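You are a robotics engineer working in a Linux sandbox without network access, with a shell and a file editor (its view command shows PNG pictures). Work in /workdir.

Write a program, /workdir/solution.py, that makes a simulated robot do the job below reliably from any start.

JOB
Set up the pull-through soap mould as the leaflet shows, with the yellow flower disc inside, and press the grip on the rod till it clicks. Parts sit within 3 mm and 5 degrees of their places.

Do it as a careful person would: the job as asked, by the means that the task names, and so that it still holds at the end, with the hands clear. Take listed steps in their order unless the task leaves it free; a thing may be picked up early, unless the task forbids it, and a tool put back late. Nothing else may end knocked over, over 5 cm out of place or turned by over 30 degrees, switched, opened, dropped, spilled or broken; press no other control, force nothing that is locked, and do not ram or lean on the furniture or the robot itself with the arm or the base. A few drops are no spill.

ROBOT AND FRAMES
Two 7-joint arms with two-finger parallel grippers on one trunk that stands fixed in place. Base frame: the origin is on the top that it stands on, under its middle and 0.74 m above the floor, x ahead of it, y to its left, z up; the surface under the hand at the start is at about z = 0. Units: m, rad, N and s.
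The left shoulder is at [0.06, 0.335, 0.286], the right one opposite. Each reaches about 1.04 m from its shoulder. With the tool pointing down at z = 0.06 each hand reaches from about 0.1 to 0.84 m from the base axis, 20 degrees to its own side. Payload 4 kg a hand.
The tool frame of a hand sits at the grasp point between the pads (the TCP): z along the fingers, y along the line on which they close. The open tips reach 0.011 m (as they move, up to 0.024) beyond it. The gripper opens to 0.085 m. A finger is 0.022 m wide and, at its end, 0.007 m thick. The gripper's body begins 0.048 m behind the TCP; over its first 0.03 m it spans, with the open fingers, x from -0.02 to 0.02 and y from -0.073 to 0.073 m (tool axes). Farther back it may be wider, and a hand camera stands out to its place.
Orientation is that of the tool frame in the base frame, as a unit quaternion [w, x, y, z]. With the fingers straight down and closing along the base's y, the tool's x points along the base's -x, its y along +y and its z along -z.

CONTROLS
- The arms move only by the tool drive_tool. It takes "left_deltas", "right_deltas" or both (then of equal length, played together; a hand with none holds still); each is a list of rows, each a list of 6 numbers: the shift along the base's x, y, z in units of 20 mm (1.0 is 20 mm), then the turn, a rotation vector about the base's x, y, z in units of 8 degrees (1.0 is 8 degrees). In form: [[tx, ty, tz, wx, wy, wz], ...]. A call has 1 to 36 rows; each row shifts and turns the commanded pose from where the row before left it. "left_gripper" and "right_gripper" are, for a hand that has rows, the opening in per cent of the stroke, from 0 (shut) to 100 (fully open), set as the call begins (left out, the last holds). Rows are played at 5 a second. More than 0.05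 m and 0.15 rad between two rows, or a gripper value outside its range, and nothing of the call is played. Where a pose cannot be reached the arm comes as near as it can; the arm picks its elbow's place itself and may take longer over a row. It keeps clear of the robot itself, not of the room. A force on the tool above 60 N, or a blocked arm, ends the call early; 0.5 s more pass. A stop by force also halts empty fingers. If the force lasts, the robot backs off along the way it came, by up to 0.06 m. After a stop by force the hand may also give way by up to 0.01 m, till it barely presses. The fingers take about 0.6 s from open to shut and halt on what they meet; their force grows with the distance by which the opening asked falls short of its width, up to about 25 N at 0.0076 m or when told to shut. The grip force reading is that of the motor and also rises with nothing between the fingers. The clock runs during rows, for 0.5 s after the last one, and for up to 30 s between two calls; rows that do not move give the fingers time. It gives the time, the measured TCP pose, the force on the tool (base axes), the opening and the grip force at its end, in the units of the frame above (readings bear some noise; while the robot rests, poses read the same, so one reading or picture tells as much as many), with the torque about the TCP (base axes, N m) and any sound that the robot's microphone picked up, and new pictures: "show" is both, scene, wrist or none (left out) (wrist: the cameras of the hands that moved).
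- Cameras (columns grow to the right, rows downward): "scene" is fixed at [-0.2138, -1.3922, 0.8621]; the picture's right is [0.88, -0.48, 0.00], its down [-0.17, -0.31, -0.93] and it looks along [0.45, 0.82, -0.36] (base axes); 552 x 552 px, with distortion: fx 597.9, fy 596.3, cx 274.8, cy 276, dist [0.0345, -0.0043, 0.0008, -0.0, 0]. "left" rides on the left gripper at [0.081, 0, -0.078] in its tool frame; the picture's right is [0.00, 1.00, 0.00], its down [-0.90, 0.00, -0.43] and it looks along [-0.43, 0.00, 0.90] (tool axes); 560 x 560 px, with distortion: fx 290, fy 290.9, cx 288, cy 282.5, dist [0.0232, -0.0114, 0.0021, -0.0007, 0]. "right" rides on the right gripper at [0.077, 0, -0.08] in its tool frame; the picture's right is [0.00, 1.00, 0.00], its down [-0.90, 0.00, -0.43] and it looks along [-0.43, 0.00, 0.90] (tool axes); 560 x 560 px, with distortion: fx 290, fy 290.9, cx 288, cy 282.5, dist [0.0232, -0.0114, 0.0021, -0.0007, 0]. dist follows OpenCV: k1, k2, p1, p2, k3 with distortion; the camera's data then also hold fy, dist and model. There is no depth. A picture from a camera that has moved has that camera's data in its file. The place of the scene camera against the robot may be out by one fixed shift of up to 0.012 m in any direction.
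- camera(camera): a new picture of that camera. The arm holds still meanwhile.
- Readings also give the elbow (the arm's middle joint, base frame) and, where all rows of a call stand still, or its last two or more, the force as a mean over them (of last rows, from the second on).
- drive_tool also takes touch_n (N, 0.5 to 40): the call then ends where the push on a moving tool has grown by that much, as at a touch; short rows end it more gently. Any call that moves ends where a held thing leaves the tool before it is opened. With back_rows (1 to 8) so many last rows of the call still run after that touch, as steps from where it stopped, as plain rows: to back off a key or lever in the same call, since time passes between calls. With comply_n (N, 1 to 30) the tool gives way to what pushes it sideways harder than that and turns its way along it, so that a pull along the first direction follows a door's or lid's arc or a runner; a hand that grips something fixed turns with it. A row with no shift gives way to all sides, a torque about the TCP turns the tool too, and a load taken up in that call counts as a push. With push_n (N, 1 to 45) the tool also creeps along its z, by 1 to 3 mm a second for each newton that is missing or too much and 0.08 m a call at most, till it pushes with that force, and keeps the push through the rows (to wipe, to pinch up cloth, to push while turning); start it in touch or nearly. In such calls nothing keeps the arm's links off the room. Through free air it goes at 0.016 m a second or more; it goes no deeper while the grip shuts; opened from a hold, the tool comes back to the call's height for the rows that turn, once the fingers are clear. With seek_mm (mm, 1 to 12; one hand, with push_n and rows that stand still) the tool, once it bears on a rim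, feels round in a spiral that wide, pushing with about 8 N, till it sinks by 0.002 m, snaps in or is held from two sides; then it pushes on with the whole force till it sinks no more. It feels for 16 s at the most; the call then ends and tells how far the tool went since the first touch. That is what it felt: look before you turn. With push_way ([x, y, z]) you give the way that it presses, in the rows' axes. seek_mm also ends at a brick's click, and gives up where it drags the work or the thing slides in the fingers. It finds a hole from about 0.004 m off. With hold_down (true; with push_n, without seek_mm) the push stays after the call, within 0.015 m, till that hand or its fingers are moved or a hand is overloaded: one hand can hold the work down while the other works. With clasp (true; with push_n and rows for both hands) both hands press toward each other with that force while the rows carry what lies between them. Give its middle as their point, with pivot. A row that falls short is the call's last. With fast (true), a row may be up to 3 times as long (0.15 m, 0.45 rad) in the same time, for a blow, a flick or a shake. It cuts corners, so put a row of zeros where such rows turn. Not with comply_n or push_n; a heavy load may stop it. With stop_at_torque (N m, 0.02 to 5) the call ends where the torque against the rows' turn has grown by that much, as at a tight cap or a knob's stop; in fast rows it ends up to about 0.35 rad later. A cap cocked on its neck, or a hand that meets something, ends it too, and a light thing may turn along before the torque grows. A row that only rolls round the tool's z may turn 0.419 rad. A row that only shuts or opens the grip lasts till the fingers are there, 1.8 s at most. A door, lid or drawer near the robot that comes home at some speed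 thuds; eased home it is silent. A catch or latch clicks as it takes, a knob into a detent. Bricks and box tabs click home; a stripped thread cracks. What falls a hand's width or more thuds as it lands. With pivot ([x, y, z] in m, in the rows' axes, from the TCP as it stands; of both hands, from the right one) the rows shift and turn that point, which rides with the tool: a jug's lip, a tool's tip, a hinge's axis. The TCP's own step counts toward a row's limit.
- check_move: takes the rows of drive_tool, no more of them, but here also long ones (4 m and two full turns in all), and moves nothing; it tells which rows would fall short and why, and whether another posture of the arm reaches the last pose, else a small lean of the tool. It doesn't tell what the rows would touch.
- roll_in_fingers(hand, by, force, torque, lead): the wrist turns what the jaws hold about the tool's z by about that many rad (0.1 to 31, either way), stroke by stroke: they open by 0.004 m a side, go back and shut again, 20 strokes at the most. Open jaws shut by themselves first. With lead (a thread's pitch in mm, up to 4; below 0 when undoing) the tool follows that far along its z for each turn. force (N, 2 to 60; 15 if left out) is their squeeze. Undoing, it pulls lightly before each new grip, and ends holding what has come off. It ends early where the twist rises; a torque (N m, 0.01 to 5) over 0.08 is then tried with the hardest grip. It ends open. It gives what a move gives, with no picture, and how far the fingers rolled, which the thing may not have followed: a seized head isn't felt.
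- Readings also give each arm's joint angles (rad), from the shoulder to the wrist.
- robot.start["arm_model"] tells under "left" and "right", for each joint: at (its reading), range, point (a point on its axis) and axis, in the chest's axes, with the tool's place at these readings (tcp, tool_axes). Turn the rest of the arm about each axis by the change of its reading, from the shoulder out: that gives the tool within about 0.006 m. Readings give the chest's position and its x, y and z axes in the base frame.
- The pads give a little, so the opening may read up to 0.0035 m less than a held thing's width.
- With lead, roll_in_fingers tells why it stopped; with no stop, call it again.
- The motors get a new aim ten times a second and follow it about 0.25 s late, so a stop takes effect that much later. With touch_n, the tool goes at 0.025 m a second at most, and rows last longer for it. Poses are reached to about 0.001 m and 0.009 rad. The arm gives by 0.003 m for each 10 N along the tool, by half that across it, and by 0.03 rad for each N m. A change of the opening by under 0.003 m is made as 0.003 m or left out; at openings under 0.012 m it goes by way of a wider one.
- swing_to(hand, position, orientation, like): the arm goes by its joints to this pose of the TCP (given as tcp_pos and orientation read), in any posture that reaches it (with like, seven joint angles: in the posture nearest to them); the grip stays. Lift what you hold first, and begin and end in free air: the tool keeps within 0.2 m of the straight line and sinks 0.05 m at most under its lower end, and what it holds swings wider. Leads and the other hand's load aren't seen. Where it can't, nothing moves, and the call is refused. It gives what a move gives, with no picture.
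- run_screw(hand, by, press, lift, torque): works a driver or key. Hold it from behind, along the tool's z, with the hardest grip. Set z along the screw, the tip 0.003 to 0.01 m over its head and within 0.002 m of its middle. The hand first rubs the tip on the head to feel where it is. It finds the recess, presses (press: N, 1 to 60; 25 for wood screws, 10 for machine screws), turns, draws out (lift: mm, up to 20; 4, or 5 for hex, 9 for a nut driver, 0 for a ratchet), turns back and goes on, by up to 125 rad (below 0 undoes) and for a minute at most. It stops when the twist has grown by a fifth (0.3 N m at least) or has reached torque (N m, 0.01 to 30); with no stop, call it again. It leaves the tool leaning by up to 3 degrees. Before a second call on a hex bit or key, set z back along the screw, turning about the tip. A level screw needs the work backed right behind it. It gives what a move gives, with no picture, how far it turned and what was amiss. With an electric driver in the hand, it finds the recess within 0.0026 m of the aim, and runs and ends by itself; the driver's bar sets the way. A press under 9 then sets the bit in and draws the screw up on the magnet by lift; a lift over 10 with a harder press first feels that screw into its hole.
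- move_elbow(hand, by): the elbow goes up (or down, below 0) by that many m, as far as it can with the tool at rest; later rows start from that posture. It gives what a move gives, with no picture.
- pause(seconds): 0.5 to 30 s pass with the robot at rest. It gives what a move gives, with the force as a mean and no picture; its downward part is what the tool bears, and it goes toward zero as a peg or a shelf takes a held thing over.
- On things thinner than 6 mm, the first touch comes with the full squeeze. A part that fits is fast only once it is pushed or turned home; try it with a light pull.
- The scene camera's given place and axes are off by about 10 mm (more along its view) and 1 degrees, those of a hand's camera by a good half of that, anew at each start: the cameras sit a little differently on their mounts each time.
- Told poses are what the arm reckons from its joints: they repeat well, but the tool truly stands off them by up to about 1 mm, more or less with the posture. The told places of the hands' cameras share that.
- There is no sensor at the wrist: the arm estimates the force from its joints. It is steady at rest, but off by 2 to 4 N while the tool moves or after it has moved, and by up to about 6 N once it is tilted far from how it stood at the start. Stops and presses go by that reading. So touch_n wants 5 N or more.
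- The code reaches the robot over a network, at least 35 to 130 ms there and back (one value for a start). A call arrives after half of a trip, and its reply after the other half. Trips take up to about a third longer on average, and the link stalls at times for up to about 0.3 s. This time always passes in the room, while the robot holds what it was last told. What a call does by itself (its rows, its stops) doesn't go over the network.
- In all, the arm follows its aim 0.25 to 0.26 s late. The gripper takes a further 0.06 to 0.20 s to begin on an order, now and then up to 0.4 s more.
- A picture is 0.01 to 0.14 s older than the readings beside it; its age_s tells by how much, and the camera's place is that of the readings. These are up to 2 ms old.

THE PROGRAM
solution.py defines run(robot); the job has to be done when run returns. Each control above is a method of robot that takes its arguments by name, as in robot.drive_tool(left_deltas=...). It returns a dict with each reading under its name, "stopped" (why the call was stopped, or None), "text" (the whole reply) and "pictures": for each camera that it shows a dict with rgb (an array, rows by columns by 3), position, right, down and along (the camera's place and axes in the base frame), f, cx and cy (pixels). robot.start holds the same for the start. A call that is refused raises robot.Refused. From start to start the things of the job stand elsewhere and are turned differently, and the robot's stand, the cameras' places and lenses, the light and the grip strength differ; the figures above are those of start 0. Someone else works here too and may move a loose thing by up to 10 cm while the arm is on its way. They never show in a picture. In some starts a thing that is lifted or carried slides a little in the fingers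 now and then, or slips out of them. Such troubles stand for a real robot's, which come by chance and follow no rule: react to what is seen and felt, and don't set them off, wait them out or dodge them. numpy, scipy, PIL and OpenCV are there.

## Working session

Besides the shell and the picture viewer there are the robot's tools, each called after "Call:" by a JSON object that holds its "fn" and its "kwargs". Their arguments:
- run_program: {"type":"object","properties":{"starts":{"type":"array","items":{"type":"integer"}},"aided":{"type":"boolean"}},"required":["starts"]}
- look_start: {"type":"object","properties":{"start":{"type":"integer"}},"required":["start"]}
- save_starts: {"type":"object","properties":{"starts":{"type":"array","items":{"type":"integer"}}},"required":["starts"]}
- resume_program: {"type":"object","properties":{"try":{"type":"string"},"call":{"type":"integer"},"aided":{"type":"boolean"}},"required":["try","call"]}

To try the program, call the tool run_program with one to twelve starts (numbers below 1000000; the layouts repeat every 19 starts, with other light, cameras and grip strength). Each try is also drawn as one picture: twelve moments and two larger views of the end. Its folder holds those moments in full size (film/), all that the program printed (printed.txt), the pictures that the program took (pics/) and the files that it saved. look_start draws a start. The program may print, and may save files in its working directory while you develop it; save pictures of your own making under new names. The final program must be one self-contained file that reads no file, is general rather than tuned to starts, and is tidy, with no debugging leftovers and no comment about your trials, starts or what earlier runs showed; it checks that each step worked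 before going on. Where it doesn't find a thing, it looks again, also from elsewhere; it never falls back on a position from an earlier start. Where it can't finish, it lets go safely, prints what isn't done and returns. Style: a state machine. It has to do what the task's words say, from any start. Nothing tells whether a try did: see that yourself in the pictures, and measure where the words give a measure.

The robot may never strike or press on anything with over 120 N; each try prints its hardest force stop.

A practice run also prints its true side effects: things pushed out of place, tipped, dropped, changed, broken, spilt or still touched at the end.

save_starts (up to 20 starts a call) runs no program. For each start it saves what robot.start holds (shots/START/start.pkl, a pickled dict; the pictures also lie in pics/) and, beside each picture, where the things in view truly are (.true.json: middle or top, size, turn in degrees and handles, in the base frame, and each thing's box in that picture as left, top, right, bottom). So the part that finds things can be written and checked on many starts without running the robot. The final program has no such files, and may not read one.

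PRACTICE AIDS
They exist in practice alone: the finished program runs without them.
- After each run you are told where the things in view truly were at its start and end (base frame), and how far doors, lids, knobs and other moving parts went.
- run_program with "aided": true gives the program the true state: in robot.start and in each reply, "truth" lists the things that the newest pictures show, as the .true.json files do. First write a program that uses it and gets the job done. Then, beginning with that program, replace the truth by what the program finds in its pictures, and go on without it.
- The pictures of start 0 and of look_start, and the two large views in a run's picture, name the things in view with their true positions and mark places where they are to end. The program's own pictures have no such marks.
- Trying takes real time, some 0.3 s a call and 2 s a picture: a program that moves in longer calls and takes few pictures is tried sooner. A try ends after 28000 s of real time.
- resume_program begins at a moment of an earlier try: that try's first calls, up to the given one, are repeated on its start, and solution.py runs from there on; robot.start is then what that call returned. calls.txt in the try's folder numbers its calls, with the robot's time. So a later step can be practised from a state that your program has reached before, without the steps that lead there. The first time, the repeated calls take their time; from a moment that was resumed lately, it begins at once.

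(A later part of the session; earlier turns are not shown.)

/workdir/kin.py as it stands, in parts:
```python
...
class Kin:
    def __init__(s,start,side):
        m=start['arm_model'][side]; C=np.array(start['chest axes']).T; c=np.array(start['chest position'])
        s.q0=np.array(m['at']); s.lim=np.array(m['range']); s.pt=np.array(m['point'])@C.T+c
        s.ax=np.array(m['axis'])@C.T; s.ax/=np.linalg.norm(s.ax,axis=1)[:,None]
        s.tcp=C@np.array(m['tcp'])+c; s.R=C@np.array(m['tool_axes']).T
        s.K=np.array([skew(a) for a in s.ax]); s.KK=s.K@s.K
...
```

```bash
cd /workdir; cat runs/007*/printed.txt | tr -s ' '
```

```text
right go [ 0.3 -0.3 0.3] -> [ 0.2992 -0.3007 0.3002] ang 0.36 F [0.8 0.2 0.7] open 0.0853 stop None t 1.8
-14.666164075606401
l [0.39 0.19 0.25] 150 0 [-0.3 0.27 -0.85 1.83 0.22 1.14 3.04] sw -15 pred -15 fk [ 0.3 0.8 -0.2] t 3.2
l [0.36 0.2 0.25] 120 0 [-0.65 0.59 -1.59 1.91 0.61 1.3 3.07] sw -45 pred -45 fk [ 0.3 -0.1 -0.2] t 4.7
l [0.33 0.14 0.25] 90 18 [-0.58 1.07 -2.06 2.05 0.92 1.41 3.06] sw -87 pred -87 fk [ 0.1 0.3 -0.5] t 6.3
l [0.3 0.08 0.25] 60 35 [ 0.01 1.73 -2.73 2. 1.14 2.05 3.06] sw -154 pred -153 fk [ 0.3 0.4 -0.6] t 8.1
 !! ['left hand out of reach, approached as far as the arm can: row 1 (row 1: joint 6, 7 at its end (1 is at the shoulder); short by 0.033 m and 0.0 rad)']
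l [0.3 0.08 0.12] 60 35 [ 0.01 1.73 -2.72 2. 1.14 2.05 3.06] sw -154 pred -156 fk [ 0.3 0.2 -0.9] t 8.9
 !! ['left hand out of reach, approached as far as the arm can: row 1 (row 1: joint 6, 7 at its end (1 is at the shoulder); short by 0.012 m and 0.0 rad)']
l [0.3 0.08 0.12] 60 35 [ 0. 1.78 -2.71 2.05 1.16 2.04 3.07] sw -154 pred -156 fk [-0. 0.1 -0.4] t 9.7
l [0.3 0.08 0.25] 60 35 [ 0. 1.72 -2.71 2. 1.13 2.04 3.06] sw -153 pred -154 fk [-0.3 0.3 -0.5] t 10.7
 !! ['left hand out of reach, approached as far as the arm can: row 1 (row 1: joint 6, 7 at its end (1 is at the shoulder); short by 0.018 m and 0.122 rad)']
l [0.3 0.16 0.22] 30 18 [ 0. 1.72 -2.71 2. 1.13 2.04 3.06] sw -153 pred -152 fk [-0.4 0.3 -0.4] t 11.6
 !! ['left hand out of reach, approached as far as the arm can: row 1 (row 1: joint 6, 7 at its end (1 is at the shoulder); short by 0.019 m and 0.122 rad)']
l [0.3 0.25 0.2 ] 0 0 [ 0. 1.72 -2.71 2. 1.13 2.04 3.07] sw -153 pred -167 fk [ 0.4 0.5 -0.3] t 12.4
 !! ['left hand out of reach, approached as far as the arm can: row 1 (row 1: joint 6, 7 at its end (1 is at the shoulder); short by 0.02 m and 0.122 rad)']
l [0.2 0.28 0.15] -20 20 [ 0. 1.72 -2.71 2.01 1.13 2.04 3.06] sw -153 pred -177 fk [ 0.5 0.2 -0.6] t 13.2
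 !! ['left hand out of reach, approached as far as the arm can: row 1 (row 1: joint 6, 7 at its end (1 is at the shoulder); short by 0.007 m and 0.14 rad)']
l [0.3 0.14 0.25] 8 15 [ 0. 1.72 -2.71 2.01 1.12 2.04 3.06] sw -153 pred -157 fk [ 0. 0.3 -0.3] t 14.0
 !! ['left hand out of reach, approached as far as the arm can: row 1 (row 1: joint 6, 7 at its end (1 is at the shoulder); short by 0.019 m and 0.105 rad)']
l [0.3 0.19 0.25] 35 10 [ 0. 1.71 -2.71 2.01 1.11 2.04 3.06] sw -152 pred -144 fk [-0.2 0.1 -0.1] t 14.8
 !! ['left hand out of reach, approached as far as the arm can: row 3 (row 3: joint 6, 7 at its end (1 is at the shoulder); short by 0.011 m and 0.035 rad)']
l [0.3 0.25 0.25] 62 5 [-0.2 1.51 -2.57 2.05 0.93 2.05 3.06] sw -138 pred -126 fk [ 0.3 0.6 -0.9] t 16.1
l [0.3 0.3 0.25] 90 0 [-0.59 1.27 -2.4 2.12 0.8 2.04 2.85] sw -115 pred -116 fk [-0. -0.1 -0.3] t 17.7
l [0.3 0.3 0.25] 90 0 [-0.58 1.27 -2.4 2.12 0.8 2.04 2.85] sw -115 pred -115 fk [ 0. 0.2 -0.1] t 18.5
l [0.3 0.3 0.25] 90 0 [-0.58 1.27 -2.4 2.12 0.8 2.04 2.85] sw -115 pred -115 fk [-0. 0.1 -0.3] t 19.3
l [0.3 0.3 0.25] 90 0 [-0.58 1.27 -2.4 2.12 0.8 2.04 2.85] sw -115 pred -115 fk [-0. 0.1 -0.4] t 20.2
l [0.25 0.35 0.25] 90 0 [-0.78 1.24 -2.53 2.23 0.64 2. 2.87] sw -121 pred -124 fk [ 0. 0.4 -0.1] t 21.2
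-1.0237850687475167
r [ 0.33 -0.25 0.28] -150 0 [ 1.81 -0.25 1.3 2.01 0.26 1.21 3.06] sw 19 pred 1 fk [-0.2 -0.4 -0.3] t 24.8
r [ 0.36 -0.2 0.25] -120 0 [ 2.4 -0.59 1.47 1.96 0.61 1.3 3.06] sw 45 pred 45 fk [-0. 0.4 -0.1] t 26.2
r [ 0.33 -0.06 0.25] -90 18 [ 2.72 -0.97 1.2 2. 0.92 1.31 3. ] sw 77 pred 71 fk [-0.1 -0.2 -0.5] t 27.8
 !! ['right hand out of reach, approached as far as the arm can: row 4 (row 4: joint 1, 7 at its end (1 is at the shoulder); short by 0.022 m and 0.087 rad)']
r [0.3 0.08 0.25] -60 35 [ 3.06 -1.41 0.94 1.9 1.19 1.59 3.06] sw 112 pred 122 fk [-0.1 -0.2 -0.1] t 29.2
 !! ['right hand out of reach, approached as far as the arm can: row 1 (row 1: joint 1, 7 at its end (1 is at the shoulder); short by 0.023 m and 0.052 rad)']
r [0.3 0.08 0.12] -60 35 [ 3.06 -1.44 0.95 1.93 1.21 1.57 3.06] sw 113 pred 121 fk [-0. 0. -0.5] t 30.1
 !! ['right hand out of reach, approached as far as the arm can: row 1 (row 1: joint 1, 7 at its end (1 is at the shoulder); short by 0.021 m and 0.035 rad)']
r [0.3 0.08 0.12] -60 35 [ 3.06 -1.45 0.97 1.95 1.23 1.55 3.06] sw 113 pred 121 fk [-0.2 0.1 0.3] t 30.9
 !! ['right hand out of reach, approached as far as the arm can: row 1 (row 1: joint 1, 7 at its end (1 is at the shoulder); short by 0.024 m and 0.105 rad)']
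r [0.3 0.08 0.25] -60 35 [ 3.06 -1.45 0.97 1.95 1.23 1.54 3.06] sw 112 pred 122 fk [ 0.2 -0.4 -0.8] t 31.7
 !! ['right hand out of reach, approached as far as the arm can: row 1 (row 1: joint 1, 7 at its end (1 is at the shoulder); short by 0.02 m and 0.122 rad)']
r [ 0.3 -0.11 0.21] -30 18 [ 3.06 -1.45 0.96 1.96 1.23 1.55 3.07] sw 113 pred 143 fk [-0.3 0.5 0.4] t 32.5
 !! ['right hand out of reach, approached as far as the arm can: row 1 (row 1: joint 1, 7 at its end (1 is at the shoulder); short by 0.024 m and 0.122 rad)']
r [ 0.3 -0.25 0.2 ] 0 0 [ 3.06 -1.47 0.94 1.97 1.23 1.57 3.06] sw 114 pred 159 fk [-0.1 0.2 -0. ] t 33.4
 !! ['right hand out of reach, approached as far as the arm can: row 1 (row 1: joint 1, 7 at its end (1 is at the shoulder); short by 0.023 m and 0.122 rad)']
r [ 0.2 -0.28 0.15] 20 20 [ 3.06 -1.48 0.93 1.99 1.24 1.58 3.06] sw 115 pred 172 fk [ 0.2 0.1 -0. ] t 34.2
 !! ['right hand out of reach, approached as far as the arm can: row 1 (row 1: joint 1, 7 at its end (1 is at the shoulder); short by 0.009 m and 0.14 rad)']
r [ 0.3 -0.06 0.23] -8 15 [ 3.06 -1.48 0.93 1.99 1.23 1.58 3.06] sw 115 pred 143 fk [ 0.2 -0. -0.2] t 35.0
 !! ['right hand out of reach, approached as far as the arm can: row 1 (row 1: joint 1, 7 at its end (1 is at the shoulder); short by 0.028 m and 0.122 rad)']
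r [ 0.3 -0.14 0.24] -35 10 [ 3.06 -1.48 0.92 1.99 1.23 1.6 3.06] sw 116 pred 136 fk [0.3 0.2 0.4] t 35.8
 !! ['right hand out of reach, approached as far as the arm can: row 6 (row 6: joint 6, 7 at its end (1 is at the shoulder); short by 0.019 m and 0.035 rad)']
r [ 0.3 -0.22 0.24] -62 5 [ 2.83 -1.38 0.66 2.12 0.85 2.05 3.06] sw 125 pred 124 fk [ 0.2 -0. -0.4] t 37.7
r [ 0.3 -0.3 0.25] -90 0 [ 2.45 -1.24 0.73 2.15 0.76 1.99 2.91] sw 112 pred 117 fk [ 0.3 0.2 -0.1] t 39.1
r [ 0.3 -0.3 0.25] -90 0 [ 2.46 -1.24 0.73 2.15 0.75 1.99 2.92] sw 112 pred 112 fk [-0.2 -0. -0.2] t 40.0
r [ 0.3 -0.3 0.25] -90 0 [ 2.46 -1.24 0.73 2.15 0.75 1.99 2.92] sw 112 pred 112 fk [-0.2 -0. -0.1] t 40.8
r [ 0.3 -0.3 0.25] -90 0 [ 2.46 -1.24 0.73 2.15 0.75 1.99 2.92] sw 112 pred 112 fk [-0.2 -0. -0.1] t 41.6
 !! ["right hand out of reach, approached as far as the arm can: row 2 (row 2: the arm would meet the robot's body; short by 0.024 m and 0.0 rad)"]
r [ 0.25 -0.35 0.25] -90 0 [ 2.32 -1.22 0.64 2.22 0.65 1.97 2.94] sw 116 pred 122 fk [-0.3 0.1 -0.5] t 42.6
r [ 0.28 -0.27 0.28] -120 22 [ 2.12 -1.18 0.53 2.29 0.76 1.62 2.53] sw 120 pred 121 fk [-0.2 0. -0.4] t 44.2
 !! ['right hand out of reach, approached as far as the arm can: row 5 (row 5: joint 4 at its end (1 is at the shoulder); short by 0.005 m and 0.052 rad)']
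r [ 0.3 -0.2 0.3] -150 45 [ 2.02 -0.88 0.34 2.53 1.01 1.29 1.72] sw 94 pred 75 fk [-0. -0.1 -0.2] t 45.9
 !! ['right hand out of reach, approached as far as the arm can: row 1 (row 1: joint 4 at its end (1 is at the shoulder); short by 0.017 m and 0.105 rad)']
r [ 0.35 -0.2 0.35] -150 70 [ 2.18 -0.92 0.32 2.53 1.01 1.44 1.63] sw 105 pred 122 fk [-0.1 0.3 0.3] t 46.9
r [ 0.35 -0.05 0.42] -150 70 [ 2.32 -0.46 0.62 2.44 1.63 1.24 1.18] sw 30 pred 30 fk [ 0. 0.2 -0.3] t 49.0
```

```bash
cd /workdir; python3 - <<'E'
import cv2,glob,pickle,numpy as np
ims=[]
for s in (7,8,9,10,11,12,13,15,16,17,18,2):
    for c in ('right','left'):
        im=cv2.imread(f'shots/{s}/pics/000_{c}.png')[:350]
        im=cv2.resize(im,None,fx=0.85,fy=0.85,interpolation=cv2.INTER_AREA); cv2.putText(im,f'{s}{c[0]}',(3,14),0,0.5,(0,255,255),1); ims.append(im)
cv2.imwrite('v/a.png',np.vstack([np.hstack(ims[i:i+4]) for i in range(0,24,4)]))
E
```

```text
(no output)
```

View /workdir/v/a.png

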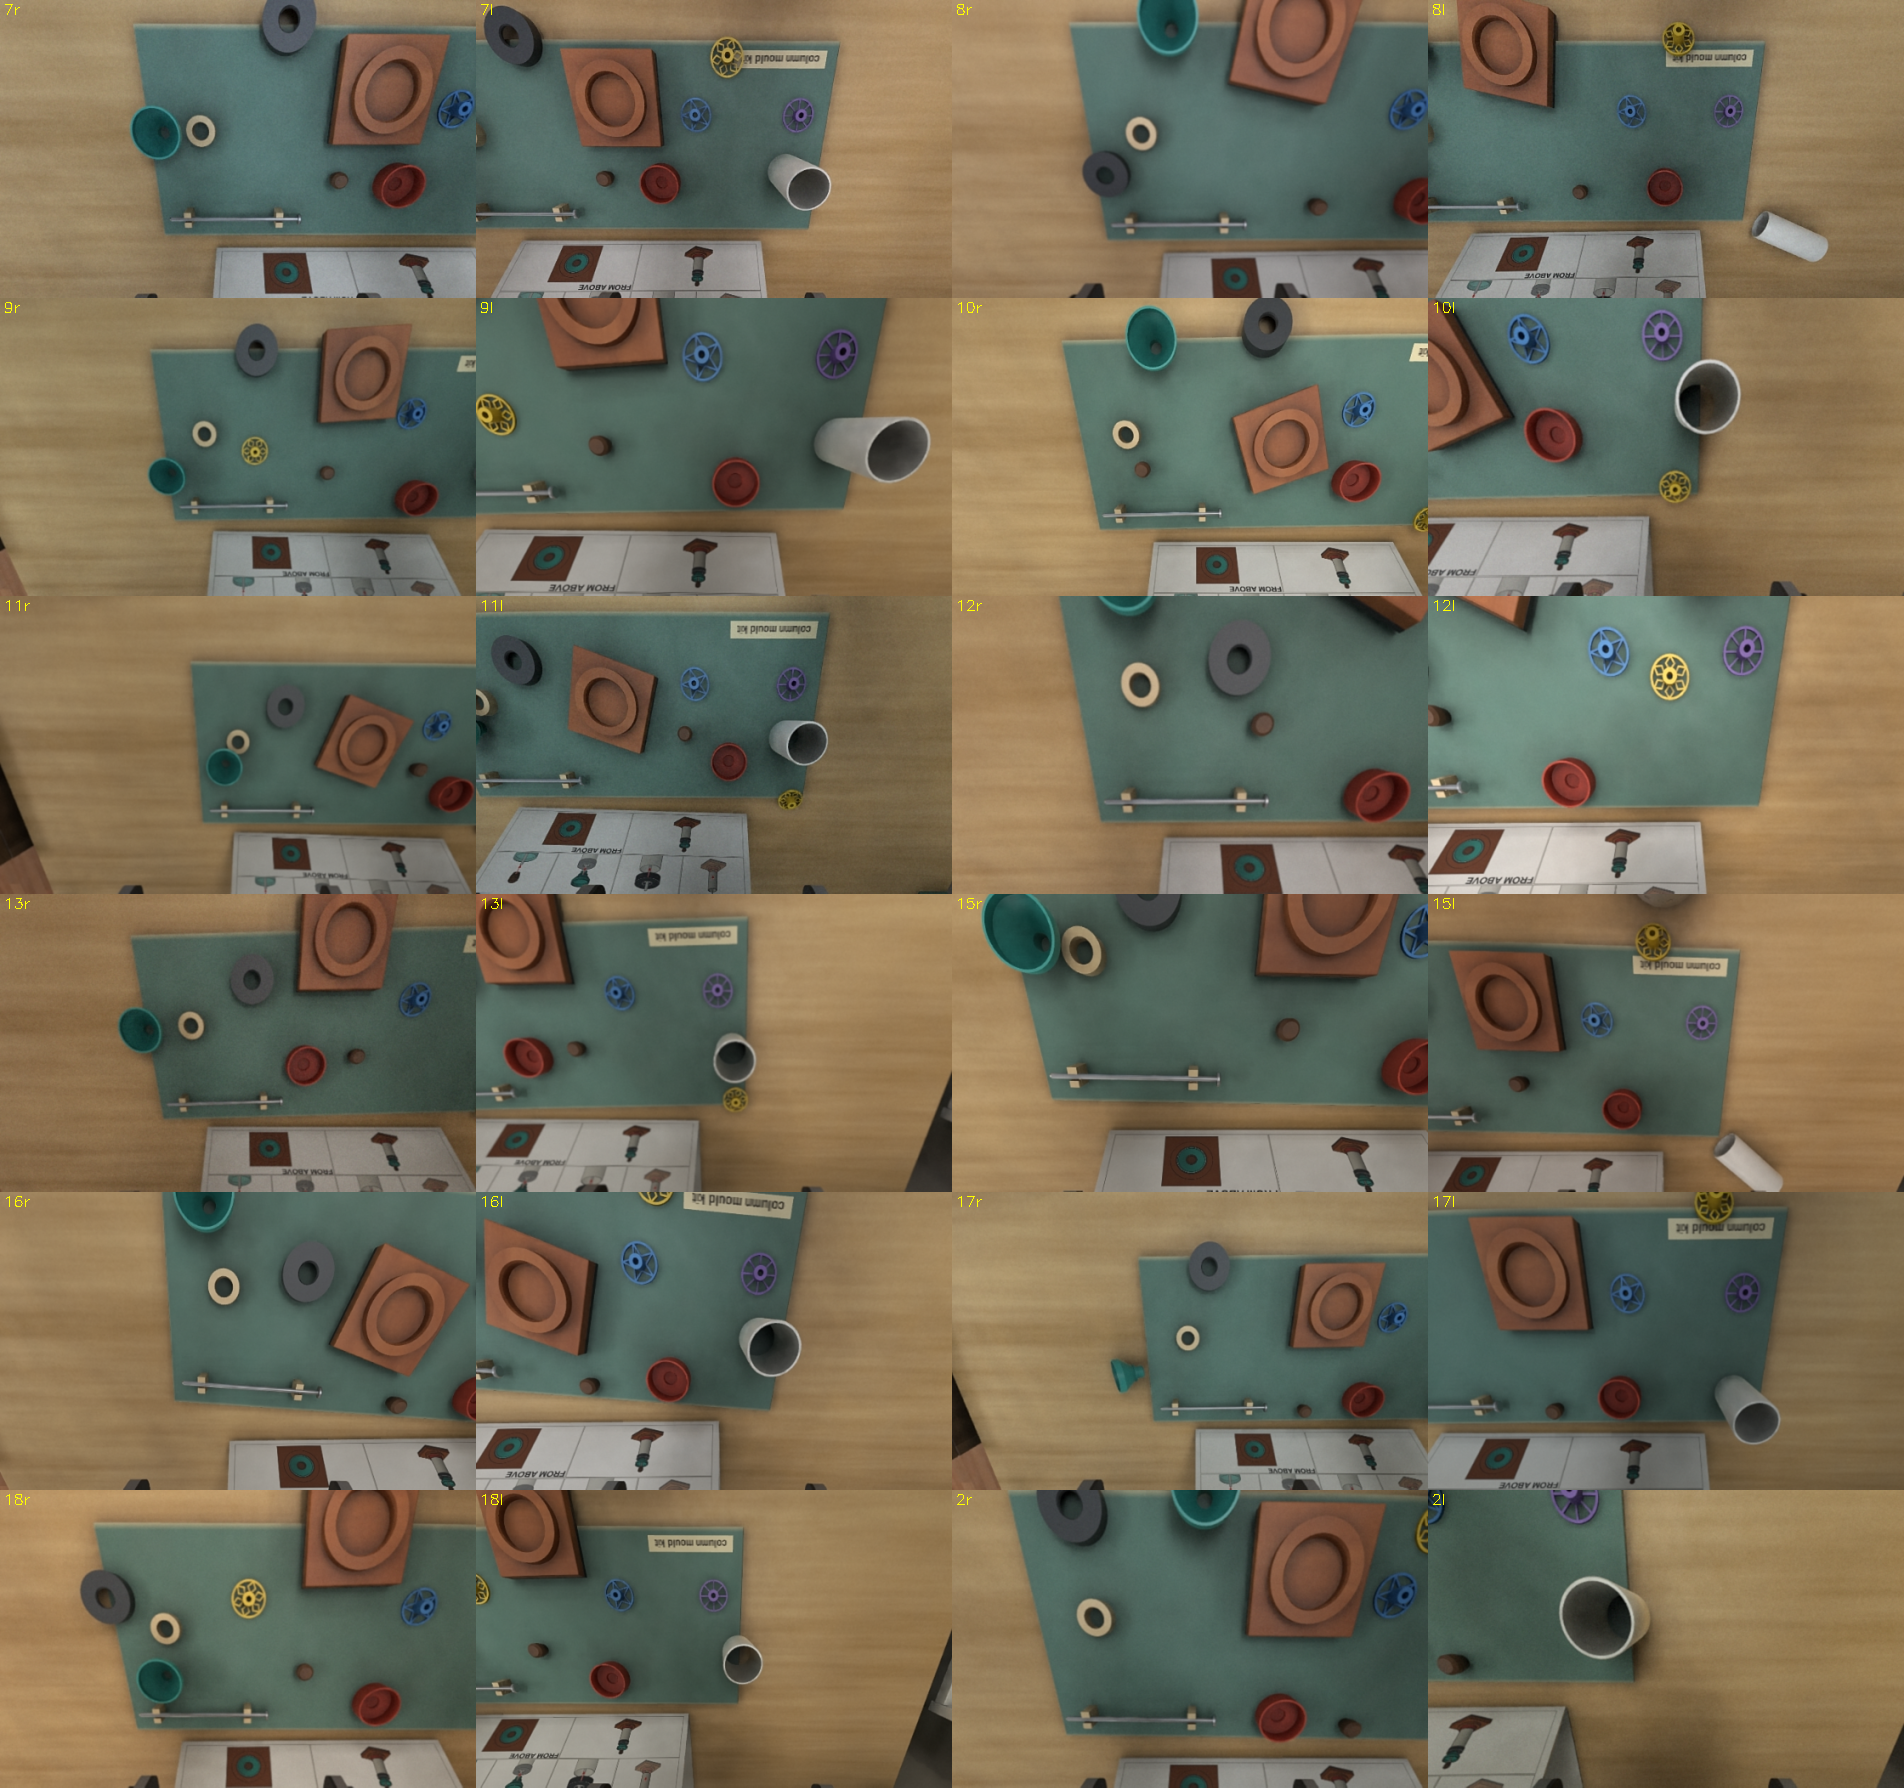

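```bash
mkdir -p /workdir/src; cd /workdir/src; cat > a_base.py <<'E'
import itertools

import cv2
import numpy as np
from scipy.spatial.transform import Rotation

MM = 0.001
UP = np.array([0.0, 0.0, 1.0])
SIDES = ("left", "right")


# ----------------------------------------------------------------------------
# Poses (4 x 4 matrices in the base frame)
# ----------------------------------------------------------------------------

def unit(v):
    return v / np.maximum(np.linalg.norm(v, axis=-1, keepdims=True), 1e-12)


def norm(v):
    return float(np.linalg.norm(v))


def rotation(vector):
    return cv2.Rodrigues(np.asarray(vector, float))[0]


def rotation_vector(matrix):
    return Rotation.from_matrix(matrix).as_rotvec()


def about(axis, degrees):
    return rotation(np.eye(3)["xyz".index(axis)] * np.radians(degrees))


def pose(position=(0, 0, 0), axes=None):
    t = np.eye(4)
    t[:3, 3] = position
    if axes is not None:
        t[:3, :3] = axes
    return t


def inverse(t):
    return pose(-t[:3, :3].T @ t[:3, 3], t[:3, :3].T)


def apply(t, points):
    return np.asarray(points) @ t[:3, :3].T + t[:3, 3]


def shifted(t, by):
    return pose(t[:3, 3] + by, t[:3, :3])


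def swing(a, b):
    """The shortest rotation that takes direction a to direction b."""
    axis = np.cross(a, b)
    if norm(axis) < 1e-9:
        return np.eye(3) if a @ b > 0 else rotation(np.pi * unit(np.cross(a, a[[1, 2, 0]] + [0.1, 0.2, 0.4])))
    return rotation(unit(axis) * np.arctan2(norm(axis), a @ b))


def angle(a, b):
    return float(np.degrees(np.arctan2(norm(np.cross(a, b)), a @ b)))


def heading(degrees):
    return np.array([np.cos(np.radians(degrees)), np.sin(np.radians(degrees)), 0.0])


def bearing(v):
    return float(np.degrees(np.arctan2(v[1], v[0])))


def leaning(azimuth, lean):
    """Tool axes with the camera toward azimuth and the hand leaning that way."""
    return about("z", azimuth) @ about("y", lean) @ np.diag([1.0, -1.0, -1.0])


# ----------------------------------------------------------------------------
# The robot's shape and kinematics
# ----------------------------------------------------------------------------

STROKE = 0.085
CAMERA_PLACE = np.array([0.079, 0.0, -0.079])
CAMERA_VIEW = np.array([-0.431, 0.0, 0.902])


def fingertip(opening):
    """How far the fingertips reach beyond the TCP at this opening."""
    return np.sqrt(0.0575 ** 2 - (opening / 2 - 0.0057) ** 2) - 0.033


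def hand_boxes(opening):
    """The hand as boxes (pose in the tool frame, half sizes); the two pads come first."""
    def box(centre, half):
        return pose(centre), np.array(half)

    def bar(a, b, width, thickness):
        a, b = np.array(a), np.array(b)
        return pose((a + b) / 2, swing(UP, unit(b - a))), np.array([width, thickness, norm(b - a) / 2])

    w, tip = opening / 2, fingertip(opening)
    knuckle = np.arctan2(-0.0061, 0.0315) + 0.8 * (1 - opening / STROKE)
    y, z = 0.0306 + 0.032 * np.cos(knuckle), -0.0835 + 0.032 * np.sin(knuckle)
    boxes = [box((0, s * (w + 0.00375), tip - 0.019), (0.011, 0.00375, 0.019)) for s in (1, -1)]
    for s in (1, -1):
        boxes += [box((0, s * (w + 0.0105), tip - 0.032), (0.009, 0.0035, 0.017)),
                  box((0, s * (w + 0.0165), tip - 0.048), (0.0135, 0.0145, 0.009)),
                  bar((0, s * 0.0132, -0.0775), (0, s * (w + 0.0075), tip - 0.041), 0.0195, 0.006),
                  bar((0, s * y, z - 0.005), (0, s * (w + 0.0255), tip - 0.047), 0.012, 0.0065),
                  bar((0, s * 0.0306, -0.0835), (0, s * y, z), 0.012, 0.007)]
    return boxes + [box((0, 0, -0.081), (0.029, 0.04, 0.018)),
                    box((0, 0, -0.122), (0.0375, 0.0375, 0.023)),
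                    (pose(CAMERA_PLACE - 0.012 * CAMERA_VIEW, about("y", -25.5)), np.array([0.014, 0.014, 0.013])),
                    bar((0.084, 0, -0.09), (0.04, 0, -0.135), 0.006, 0.006),
                    box((0.05, 0, -0.153), (0.022, 0.046, 0.014))]


def box_points(frame, half, pitch):
    """Points on the surface of a box."""
    steps = [np.linspace(-h, h, int(np.ceil(2 * h / pitch)) + 1) for h in half]
    grid = np.array(list(itertools.product(*steps)))
    return apply(frame, grid[(np.abs(grid) >= half - 1e-9).any(axis=1)])


class Kinematics:
    """Forward and inverse kinematics of one arm, for many postures at a time."""

    def __init__(self, start, side):
        model = start["arm_model"][side]
        chest = pose(start["chest position"], np.array(start["chest axes"]).T)
        self.rest = np.array(model["at"])
        self.limits = np.array(model["range"])
        self.points = apply(chest, model["point"])
        self.axes = unit(np.array(model["axis"]) @ chest[:3, :3].T)
        self.tool = chest @ pose(model["tcp"], Rotation.from_matrix(np.array(model["tool_axes"]).T).as_matrix())
        self.skew = np.array([np.cross(np.eye(3), a) for a in self.axes])
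        tool, points, axes = (a[0] for a in self.forward(np.zeros((1, 7))))
        self.shoulder = np.r_[points[0, :2], points[1, 2]]
        self.lengths = np.diff([points[1, 2], points[3, 2], points[5, 2], tool[2, 3]])
        self.signs = np.sign(np.r_[axes[::2, 2], axes[1::2, 1]])[[0, 4, 1, 5, 2, 6, 3]]
        self.zero_axes = tool[:3, :3]

    def forward(self, q):
        """Tool poses, and a point and the axis of each joint."""
        d = (q - self.rest)[:, :, None, None]
        turns = np.eye(3) + np.sin(d) * self.skew + (1 - np.cos(d)) * (self.skew @ self.skew)
        r, t = np.broadcast_to(np.eye(3), (len(q), 3, 3)), np.zeros((len(q), 3))
        points, axes = np.empty((len(q), 7, 3)), np.empty((len(q), 7, 3))
        for i in range(7):
            points[:, i], axes[:, i] = r @ self.points[i] + t, r @ self.axes[i]
            r = r @ turns[:, i]
            t = points[:, i] - r @ self.points[i]
        tool = np.tile(np.eye(4), (len(q), 1, 1))
        tool[:, :3, :3], tool[:, :3, 3] = r @ self.tool[:3, :3], r @ self.tool[:3, 3] + t
        return tool, points, axes

    def follow(self, q, goals, rounds=4):
        """Postures at the goals by the least joint motion, as the arm itself moves."""
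        for _ in range(rounds):
            tool, points, axes = self.forward(q)
            turn = Rotation.from_matrix(goals[:, :3, :3] @ tool[:, :3, :3].transpose(0, 2, 1)).as_rotvec()
            error = np.hstack([goals[:, :3, 3] - tool[:, :3, 3], turn])
            jt = np.concatenate([np.cross(axes, tool[:, None, :3, 3] - points), axes], axis=2)
            q = q + (jt @ np.linalg.solve(jt.transpose(0, 2, 1) @ jt + 1e-5 * np.eye(6), error[..., None]))[..., 0]
        return q, np.abs(error).max(axis=1) < 0.002

    def slack(self, q):
        """The least distance of any joint from the ends of its range."""
        return np.minimum(q - self.limits[:, 0], self.limits[:, 1] - q).min(axis=-1)

    def solve(self, goals, swivels=(0, -15, 15, -30, 30, -50, 50)):
        """Postures for tool poses, taking shoulder and wrist as ball joints.

        Gives the postures that lie within the joints' ranges, the index of the
        goal of each, and by how many degrees its elbow is swung from the top.
        """
        upper, fore, hand = self.lengths
        index, swivel = (a.ravel() for a in np.meshgrid(np.arange(len(goals)), swivels, indexing="ij"))
        reach = goals[index, :3, 3] - hand * goals[index, :3, 2] - self.shoulder
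        span = np.linalg.norm(reach, axis=1, keepdims=True)
        along = reach / span
        top = unit(UP - along * along[:, 2:])
        out = top * np.cos(np.radians(swivel))[:, None] + np.cross(along, top) * np.sin(np.radians(swivel))[:, None]
        foot = (upper ** 2 - fore ** 2 + span ** 2) / (2 * span)
        elbow = foot * along + np.sqrt(np.maximum(upper ** 2 - foot ** 2, 0)) * out
        z = unit(elbow)
        y = unit(np.cross(out, along))
        arm = np.stack([np.cross(y, z), y, z], axis=2)
        z = unit(reach - elbow)
        forearm = np.stack([np.cross(y, z), y, z], axis=2)
        bend = np.arccos(np.clip(np.sum(arm[:, :, 2] * z, axis=1), -1, 1))
        wrist = forearm.transpose(0, 2, 1) @ goals[index, :3, :3] @ self.zero_axes.T

        def ball(m, s):
            return np.stack([np.arctan2(s * m[:, 1, 2], s * m[:, 0, 2]), s * np.arccos(np.clip(m[:, 2, 2], -1, 1)),
                             np.arctan2(s * m[:, 2, 1], -s * m[:, 2, 0])], axis=1)

        q = np.vstack([np.hstack([ball(arm, a), bend[:, None], ball(wrist, b)])
                       for a in (1, -1) for b in (1, -1)]) * self.signs
        good = (self.slack(q) > 0.05) & np.tile(span[:, 0] < upper + fore - 0.01, 4)
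        return q[good], np.tile(index, 4)[good], np.tile(swivel, 4)[good]

    def links(self, q):
        """Tool poses, and the arm from the shoulder to the flange as balls (centres, radii)."""
        tool, p, a = self.forward(q)
        flange = tool[:, :3, 3] - 0.17 * tool[:, :3, 2]

        def chain(u, v, n):
            return [u + (v - u) * k / n for k in range(1, n)]

        balls = (chain(p[:, 1], p[:, 3], 8) + [p[:, 3] + 0.03 * a[:, 3], p[:, 3] - 0.03 * a[:, 3]]
                 + chain(p[:, 3], p[:, 5], 7) + [p[:, 5] + 0.025 * a[:, 5], p[:, 5] - 0.025 * a[:, 5]]
                 + chain(p[:, 5], flange, 4) + [flange])
        radii = np.array([0.058] * 7 + [0.058] * 2 + [0.052] * 6 + [0.047] * 2 + [0.052, 0.048, 0.044, 0.044])
        return tool, np.stack(balls, axis=1), radii
E
cat > b_shapes.py <<'E'


# ----------------------------------------------------------------------------
# The kit's parts as solids of revolution
# ----------------------------------------------------------------------------

class Shape:
    """A solid turned about z from outlines of (radius, height) in mm, with an optional square plate."""

    def __init__(self, *outlines, plate=None):
        rings = [np.array(o, float) * MM for o in outlines]
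        self.a = np.vstack(rings)
        self.b = np.vstack([np.roll(r, -1, axis=0) for r in rings])
        self.plate = None if plate is None else np.array(plate) * MM
        self.height, self.radius = self.a[:, 1].max(), self.a[:, 0].max()
        turn = np.linspace(0, 2 * np.pi, 16, endpoint=False)
        corners = cv2.convexHull(np.vstack([self.a, self.a * [0, 1]]).astype(np.float32))[:, 0]
        self.hull = np.array([[r * np.cos(t), r * np.sin(t), z] for r, z in corners if r > 0 for t in turn])
        if plate:
            self.hull = np.vstack([self.hull, self.corners()])

    def corners(self):
        w, h = self.plate
        return np.array(list(itertools.product((-w, w), (-w, w), (0, h))))

    def hit(self, origin, rays):
        """The least multiple of each ray from the origin that meets the turned surface."""
        (r0, z0), (r1, z1) = self.a.T, self.b.T
        dr, dz = r1 - r0, z1 - z0
        flat = np.abs(dz) < 1e-9
        slope = dr / np.where(flat, 1, dz)
        at_origin = r0 + slope * (origin[2] - z0)
        d = rays[:, :, None]
        a = d[:, 0] ** 2 + d[:, 1] ** 2 - (slope * d[:, 2]) ** 2
        b = origin[0] * d[:, 0] + origin[1] * d[:, 1] - at_origin * slope * d[:, 2]
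        c = origin[0] ** 2 + origin[1] ** 2 - at_origin ** 2
        with np.errstate(invalid="ignore", divide="ignore"):
            root = np.sqrt(b * b - a * c)
            t = np.where(flat, (z0 - origin[2]) / d[:, 2], np.stack([(-b - root) / a, (-b + root) / a]))
            share = np.where(flat, (np.hypot(origin[0] + t * d[:, 0], origin[1] + t * d[:, 1]) - r0) / dr,
                             (origin[2] + t * d[:, 2] - z0) / dz)
        return np.where((share >= 0) & (share <= 1) & (t > 0), t, np.inf).min(axis=(0, 2))

    def edges(self, eye, pitch):
        """Points and tangents of the creases and contours that an eye at this place sees."""
        points, tangents = [], []

        def line(u, v):
            n = int(norm(v - u) / pitch)
            points.append(u + (v - u) * ((np.arange(n) + 0.5) / max(n, 1))[:, None])
            tangents.append(np.tile(unit(v - u), (n, 1)))

        for (r, z), (r1, z1) in zip(self.a, self.b):
            if r > 0:
                t = np.linspace(0, 2 * np.pi, max(8, int(2 * np.pi * r / pitch)), endpoint=False)
                points.append(np.stack([r * np.cos(t), r * np.sin(t), np.full(len(t), z)], axis=1))
                tangents.append(np.stack([-np.sin(t), np.cos(t), 0 * t], axis=1))
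            if z1 > z:
                cosine = (r + (r1 - r) / (z1 - z) * (eye[2] - z)) / max(np.hypot(*eye[:2]), 1e-9)
                for side in (-1, 1) if abs(cosine) < 1 else ():
                    out = heading(bearing(eye) + side * np.degrees(np.arccos(cosine)))
                    line(r * out + z * UP, r1 * out + z1 * UP)
        if self.plate is not None:
            middle = UP * self.plate[1] / 2
            for u, v in itertools.combinations(self.corners(), 2):
                faces = u == v
                if faces.sum() == 2 and (((eye - u) * (u - middle))[faces] > 0).any():
                    line(u, v)
        points, tangents = np.vstack(points), np.vstack(tangents)
        distance = np.linalg.norm(points - eye, axis=1)
        seen = self.hit(eye, (points - eye) / distance[:, None]) > distance - 0.3 * MM
        return points[seen], tangents[seen]


def pattern_disc():
    return Shape([(3.5, 0), (7, 0), (7, 17), (3.5, 17)], [(19.2, 0), (21.5, 0), (21.5, 3), (19.2, 3)])


SHAPES = {
    "foot": Shape([(0, 24), (30, 24), (30, 38), (43, 38), (43, 26), (0, 23)][::-1], plate=(55, 26)),
    "cap": Shape([(0, 0), (28.4, 0), (28.4, 28), (25.8, 28), (25.8, 7), (8.8, 7), (8.8, 3), (0, 3)]),
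    "rod": Shape([(0, 0), (8, 0), (8, 4), (3, 4), (3, 184), (1.5, 186), (0, 186)]),
    "disc": pattern_disc(),
    "pipe": Shape([(22.5, 0), (25, 0), (25, 120), (22.5, 120)]),
    "collar": Shape([(26, 0), (28.6, 0), (28.6, 17), (11, 17), (11, 13), (26, 13)]),
    "spout": Shape([(7.5, 0), (10, 0), (10, 15), (14.5, 15), (28, 39), (28, 47), (25.8, 47), (25.8, 39), (7.5, 15)]),
    "grip": Shape([(4.5, 0), (8, 0), (11, 13), (11, 21), (8.3, 25), (0, 25), (0, 15), (3.2, 15), (3.2, 2)]),
    "star": pattern_disc(),
    "wheel": pattern_disc(),
    "ring": Shape([(11, 0), (19, 0), (19, 18), (11, 18)]),
}
E
cat > c_fit.py <<'E'


# ----------------------------------------------------------------------------
# Pictures, and fitting shapes to their edges
# ----------------------------------------------------------------------------

class View:
    """A hand camera's picture; mount is that camera's correction, screens are boxes that hide things."""

    def __init__(self, picture, mount, screens=()):
        self.image = picture["rgb"].astype(np.float32)
        axes = np.stack([picture[k] for k in ("right", "down", "along")], axis=1)
        self.told = pose(picture["position"], Rotation.from_matrix(axes).as_matrix())
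        self.matrix = np.array([[picture["f"], 0, picture["cx"]], [0, picture["fy"], picture["cy"]], [0, 0, 1]])
        self.distortion = np.array(picture["dist"], float)
        self.mount, self.screens, self.shift = mount, screens, np.zeros(3)

    @property
    def pose(self):
        return shifted(self.told @ self.mount, self.shift)

    def project(self, points):
        """Pixels of points; those far outside the field of view land outside the picture."""
        local = apply(inverse(self.pose), points)
        x, y = np.moveaxis(local[..., :2] / np.maximum(local[..., 2:], 1e-3), -1, 0)
        x, y = np.clip(x, -1.6, 1.6), np.clip(y, -1.6, 1.6)
        k1, k2, p1, p2, k3 = self.distortion
        r = x * x + y * y
        gain = 1 + np.minimum(r, 2.5) * (k1 + np.minimum(r, 2.5) * (k2 + np.minimum(r, 2.5) * k3))
        bent = np.stack([x * gain + 2 * p1 * x * y + p2 * (r + 2 * x * x),
                         y * gain + p1 * (r + 2 * y * y) + 2 * p2 * x * y], axis=-1)
        return bent * np.diag(self.matrix)[:2] + self.matrix[:2, 2]

    def rays(self, pixels):
        flat = cv2.undistortPoints(np.array(pixels, float).reshape(-1, 1, 2), self.matrix, self.distortion)[:, 0]
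        return unit(np.c_[flat, np.ones(len(flat))]) @ self.pose[:3, :3].T

    def on_level(self, pixels, z):
        """Where the rays through these pixels meet the level z."""
        eye, rays = self.pose[:3, 3], self.rays(pixels)
        return eye + rays * ((z - eye[2]) / np.minimum(rays[:, 2], -1e-3))[:, None]

    def within(self, pixels, margin=0):
        return ((pixels >= margin) & (pixels <= np.array(self.image.shape[1::-1]) - 1 - margin)).all(axis=-1)

    def hidden(self, points, others=()):
        """Which points lie behind a screen or behind one of the other bodies."""
        eye = self.pose[:3, 3]
        covered = np.zeros(len(points), bool)
        if len(self.screens):
            frames, halves = self.screens
            origin = np.einsum("bji,bj->bi", frames[:, :3, :3], eye - frames[:, :3, 3])[:, None]
            rays = (points - eye) @ frames[:, :3, :3] + 1e-12
            a, b = (-halves[:, None] - origin) / rays, (halves[:, None] - origin) / rays
            enter, leave = np.minimum(a, b).max(axis=2), np.maximum(a, b).min(axis=2)
            covered = ((enter < leave) & (enter > 0) & (enter < 1)).any(axis=0)
        for body in others:
            rays = unit(points - eye)
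            to_middle = body.middle - eye
            near = np.linalg.norm(np.cross(rays, to_middle), axis=1) < np.hypot(body.shape.radius, body.shape.height / 2)
            if near.any():
                local = apply(inverse(body.pose), eye)
                covered[near] |= (body.shape.hit(local, rays[near] @ body.pose[:3, :3])
                                  < np.linalg.norm(points[near] - eye, axis=1) - MM)
        return covered


def sample(image, pixels):
    flat = pixels.reshape(len(pixels), -1, 2).astype(np.float32)
    values = cv2.remap(image, flat, None, cv2.INTER_LINEAR, borderMode=cv2.BORDER_REPLICATE)
    return values.reshape(pixels.shape[:-1] + (-1,))


class Body:
    """A shape at a pose, with a prior: where it is expected, and how surely along and about which axes."""

    def __init__(self, name, where, spread=(30, 30, 30), swing_spread=(30, 30, 30), axes=None):
        self.name, self.shape, self.pose = name, SHAPES[name], where.copy()
        self.support = 0.0
        self.expect(spread, swing_spread, axes)

    def expect(self, spread, swing_spread, axes=None):
        """Take the present pose as the expected one, give or take so many mm and degrees."""
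        axes = np.eye(3) if axes is None else axes
        self.expected = self.pose.copy()
        self.certainty = np.zeros((6, 6))
        self.certainty[:3, :3] = axes / (np.array(spread) * MM) ** 2 @ axes.T
        self.certainty[3:, 3:] = axes / np.radians(swing_spread) ** 2 @ axes.T
        return self

    @property
    def place(self):
        return self.pose[:3, 3]

    @property
    def axis(self):
        return self.pose[:3, 2]

    @property
    def tilt(self):
        return angle(self.axis, UP)

    @property
    def middle(self):
        return self.at(self.shape.height / 2)

    def at(self, height):
        return self.place + height * self.axis

    def edges(self, view, others=(), pitch=3.0):
        """The visible edge points, their pixels and normals, and the pixels that they move per m."""
        camera = view.pose
        distance = norm(self.middle - camera[:3, 3])
        if not view.within(view.project(apply(self.pose, self.shape.hull))).any():
            return None
        points, tangents = self.shape.edges(apply(inverse(self.pose), camera[:3, 3]),
                                            pitch * distance / view.matrix[0, 0])
        points, tangents = apply(self.pose, points), tangents @ self.pose[:3, :3].T
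        moved = view.project(points + 1e-4 * np.vstack([np.zeros(3), np.eye(3)])[:, None])
        pixels, slopes = moved[0], (moved[1:] - moved[0]) / 1e-4
        along = np.einsum("nk,knj->nj", tangents, slopes)
        normals = unit(along)[:, ::-1] * [1, -1]
        keep = view.within(pixels, 4) & (np.linalg.norm(along, axis=1) * distance > 0.15 * view.matrix[0, 0])
        keep[keep] = ~view.hidden(points[keep], [b for b in others if b is not self])
        if keep.sum() < 8:
            return None
        return points[keep], pixels[keep], normals[keep], np.einsum("nj,knj->nk", normals, slopes)[keep]


def nearest_edges(image, pixels, normals, reach):
    """Along each normal, the offset in pixels of the likeliest edge and how clear it is (0 to 1)."""
    steps = np.arange(-reach - 1, reach + 1.01, 0.5)
    across = normals[:, None, None] * steps[:, None, None]
    along = (normals[:, ::-1] * [1, -1])[:, None, None] * np.array([-1.2, 0, 1.2])[:, None]
    colours = sample(image, pixels[:, None, None] + across + along).mean(axis=2)
    slope = np.linalg.norm(colours[:, 2:] - colours[:, :-2], axis=2) / (25 + colours.mean(axis=(1, 2)))[:, None]
    before, here, after = slope[:, :-2], slope[:, 1:-1], slope[:, 2:]
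    merit = np.where((here >= before) & (here > after), here, 0) * np.exp(-(steps[2:-2] / reach) ** 2)
    best = np.arange(len(pixels)), merit.argmax(axis=1)
    bend = np.minimum(before[best] - 2 * here[best] + after[best], -1e-9)
    offset = steps[2:-2][best[1]] + np.clip(0.25 * (before[best] - after[best]) / bend, -0.25, 0.25)
    return offset, np.where(merit[best] > 0, np.clip((here[best] - 0.02) / 0.1, 0, 1), 0)


def fit(bodies, views, reaches=(4, 3, 2, 2, 2), others=(), mounts=(), play=0.0, finder=None):
    """Move the bodies till their edges lie on those of the views.

    The given mounts are corrected along with them, and each view may shift by
    about play (m). Each body's support becomes the share of its edges found.
    """
    first_view, first_mount = 6 * len(bodies), 6 * len(bodies) + 3 * len(views)
    size = first_mount + 6 * len(mounts)
    for reach in reaches:
        matrix, vector = np.zeros((size, size)), np.zeros(size)

        def prior(first, certainty, error):
            span = slice(first, first + len(error))
            matrix[span, span] += certainty
            vector[span] += certainty @ error

        for i, body in enumerate(bodies):
            prior(6 * i, body.certainty, np.r_[body.expected[:3, 3] - body.place,
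                                               rotation_vector(body.expected[:3, :3] @ body.pose[:3, :3].T)])
            found = []
            for j, view in enumerate(views):
                edges = body.edges(view, list(bodies) + list(others))
                if edges is None:
                    continue
                points, pixels, normals, slopes = edges
                offset, clear = (finder(body, view, pixels, normals, reach) if finder
                                 else nearest_edges(view.image, pixels, normals, reach))
                weight = 0.5 * clear / (1 + (offset / (0.3 * reach)) ** 2)
                found.append(np.minimum(2 * clear, 1) * np.exp(-(offset / 0.9) ** 2))
                columns = [np.arange(6) + 6 * i, np.arange(3) + first_view + 3 * j]
                blocks = [slopes, np.cross(points - body.place, slopes), -slopes]
                for k, mount in enumerate(mounts):
                    if mount is view.mount:
                        camera = view.pose
                        columns.append(np.arange(6) + first_mount + 6 * k)
                        blocks += [-slopes @ camera[:3, :3], -np.cross(points - camera[:3, 3], slopes) @ camera[:3, :3]]
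                columns, jacobian = np.concatenate(columns), np.hstack(blocks)
                matrix[np.ix_(columns, columns)] += jacobian.T * weight @ jacobian
                vector[columns] += jacobian.T @ (weight * offset)
            body.support = float(np.concatenate(found).mean()) if found else 0.0
        for j, view in enumerate(views):
            prior(first_view + 3 * j, np.eye(3) / max(play, 1e-6) ** 2, -view.shift * (play > 0))
        for k, mount in enumerate(mounts):
            prior(first_mount + 6 * k, np.diag(1 / np.repeat([6 * MM, 0.015], 3) ** 2),
                  -np.r_[mount[:3, 3], rotation_vector(mount[:3, :3])])
        step = np.linalg.solve(matrix, vector)
        for i, body in enumerate(bodies):
            body.pose = pose(body.place + step[6 * i:6 * i + 3], rotation(step[6 * i + 3:6 * i + 6]) @ body.pose[:3, :3])
        for j, view in enumerate(views):
            view.shift = view.shift + step[first_view + 3 * j:][:3]
        for k, mount in enumerate(mounts):
            change = step[first_mount + 6 * k:][:6]
            mount[:] = mount @ pose(change[:3], rotation(change[3:]))
E
cd /workdir; cat > build.py <<'E'
import glob,sys
src=''.join(open(f).read() for f in sorted(glob.glob('/workdir/src/*.py')))
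open('/workdir/core.py','w').write(src)
if len(sys.argv)>1: open('/workdir/solution.py','w').write(src)
E
python3 build.py; cat > t1.py <<'E'
from core import *
import pickle
st=pickle.load(open('shots/6/start.pkl','rb'))
for side in SIDES:
    K=Kinematics(st,side); print(K.lengths,K.signs,K.shoulder,np.round(K.zero_axes,2))
    G=np.array([pose([0.3,0.08,0.12],leaning(60 if side=='left' else -60,35))])
    q,i,sw=K.solve(G); print(np.round(q,2),sw)
    T=K.forward(q)[0]; print(np.round(np.abs(T-G[i]).max(axis=(1,2)),3))
    q2,ok=K.follow(q,G[i]); print(ok,np.abs(q2-q).max())
print(np.round(leaning(180,0),2))
E
python3 t1.py
```

```text
[0.42084319 0.31431237 0.30950007] [-1.  1.  1.  1.  1.  1.  1.] [0.06   0.3301 0.2856] [[-1. -0.  0.]
 [ 0. -1. -0.]
 [ 0. -0.  1.]]
[[ 0.29  0.5   0.    2.18 -0.85  0.83 -0.63]
 [-0.09  0.55 -0.5   2.18 -0.59  0.66 -0.91]
 [ 0.66  0.55  0.5   2.18 -1.02  1.04 -0.44]
 [-0.34  0.67 -0.89  2.18 -0.19  0.56 -1.32]
 [ 0.91  0.67  0.89  2.18 -1.13  1.27 -0.31]
 [-0.51  0.9  -1.25  2.18  0.41  0.6  -1.95]
 [ 1.08  0.9   1.25  2.18 -1.22  1.58 -0.17]
 [ 0.29  0.5   0.    2.18  2.29 -0.83  2.51]
 [-0.09  0.55 -0.5   2.18  2.55 -0.66  2.23]
 [ 0.66  0.55  0.5   2.18  2.12 -1.04  2.7 ]
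 [-0.34  0.67 -0.89  2.18  2.95 -0.56  1.82]
 [ 0.91  0.67  0.89  2.18  2.01 -1.27  2.84]
 [-0.51  0.9  -1.25  2.18 -2.74 -0.6   1.2 ]
 [ 1.08  0.9   1.25  2.18  1.92 -1.58  2.97]
 [-2.49 -0.55 -2.64  2.18 -1.02  1.04 -0.44]
 [ 2.8  -0.67  2.25  2.18 -0.19  0.56 -1.32]
 [-2.23 -0.67 -2.25  2.18 -1.13  1.27 -0.31]
 [ 2.63 -0.9   1.89  2.18  0.41  0.6  -1.95]
 [-2.06 -0.9  -1.89  2.18 -1.22  1.58 -0.17]
 [-2.49 -0.55 -2.64  2.18  2.12 -1.04  2.7 ]
 [ 2.8  -0.67  2.25  2.18  2.95 -0.56  1.82]
 [-2.23 -0.67 -2.25  2.18  2.01 -1.27  2.84]
 [ 2.63 -0.9   1.89  2.18 -2.74 -0.6   1.2 ]
 [-2.06 -0.9  -1.89  2.18  1.92 -1.58  2.97]] [  0 -15  15 -30  30 -50  50   0 -15  15 -30  30 -50  50  15 -30  30 -50
  50  15 -30  30 -50  50]
[0.001 0.005 0.005 0.009 0.008 0.011 0.011 0.001 0.005 0.004 0.009 0.007
 0.01  0.01  0.022 0.021 0.018 0.017 0.014 0.021 0.021 0.018 0.017 0.014]
[ True  True  True  True  True  True  True  True  True  True  True  True
  True  True  True  True  True  True  True  True  True  True  True  True] 0.05885841184910223
[0.42079061 0.3143635  0.30950025] [ 1.  1. -1.  1. -1.  1. -1.] [ 0.06   -0.3299  0.2856] [[-1. -0.  0.]
 [ 0. -1. -0.]
 [ 0. -0.  1.]]
[[ 0.66  0.6   0.    1.94 -0.96  0.77 -0.94]
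 [ 0.96  0.64  0.44  1.94 -1.16  0.98 -0.79]
 [ 0.36  0.64 -0.44  1.94 -0.65  0.59 -1.21]
 [ 1.19  0.75  0.8   1.94 -1.3   1.21 -0.7 ]
 [ 0.13  0.75 -0.8   1.94 -0.18  0.49 -1.64]
 [ 1.37  0.95  1.17  1.94 -1.45  1.52 -0.63]
 [-0.05  0.95 -1.17  1.94  0.52  0.55 -2.28]
 [ 0.66  0.6   0.    1.94  2.18 -0.77  2.2 ]
 [ 0.96  0.64  0.44  1.94  1.98 -0.98  2.35]
 [ 0.36  0.64 -0.44  1.94  2.49 -0.59  1.93]
 [ 1.19  0.75  0.8   1.94  1.84 -1.21  2.44]
 [ 0.13  0.75 -0.8   1.94  2.97 -0.49  1.5 ]
 [ 1.37  0.95  1.17  1.94  1.69 -1.52  2.51]
 [-0.05  0.95 -1.17  1.94 -2.62 -0.55  0.86]
 [-2.18 -0.64 -2.7   1.94 -1.16  0.98 -0.79]
 [-2.78 -0.64  2.7   1.94 -0.65  0.59 -1.21]
 [-1.95 -0.75 -2.34  1.94 -1.3   1.21 -0.7 ]
 [-1.77 -0.95 -1.97  1.94 -1.45  1.52 -0.63]
 [-2.18 -0.64 -2.7   1.94  1.98 -0.98  2.35]
 [-2.78 -0.64  2.7   1.94  2.49 -0.59  1.93]
 [-1.95 -0.75 -2.34  1.94  1.84 -1.21  2.44]
 [-1.77 -0.95 -1.97  1.94  1.69 -1.52  2.51]] [  0 -15  15 -30  30 -50  50   0 -15  15 -30  30 -50  50 -15  15 -30 -50
 -15  15 -30 -50]
[0.001 0.004 0.004 0.006 0.007 0.009 0.01  0.001 0.003 0.004 0.006 0.006
 0.01  0.009 0.017 0.02  0.017 0.015 0.017 0.02  0.017 0.015]
[ True  True  True  True  True  True  True  True  True  True  True  True
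  True  True  True  True  True  True  True  True  True  True] 0.05741630385987362
[[-1.  0.  0.]
 [ 0.  1.  0.]
 [ 0.  0. -1.]]
```

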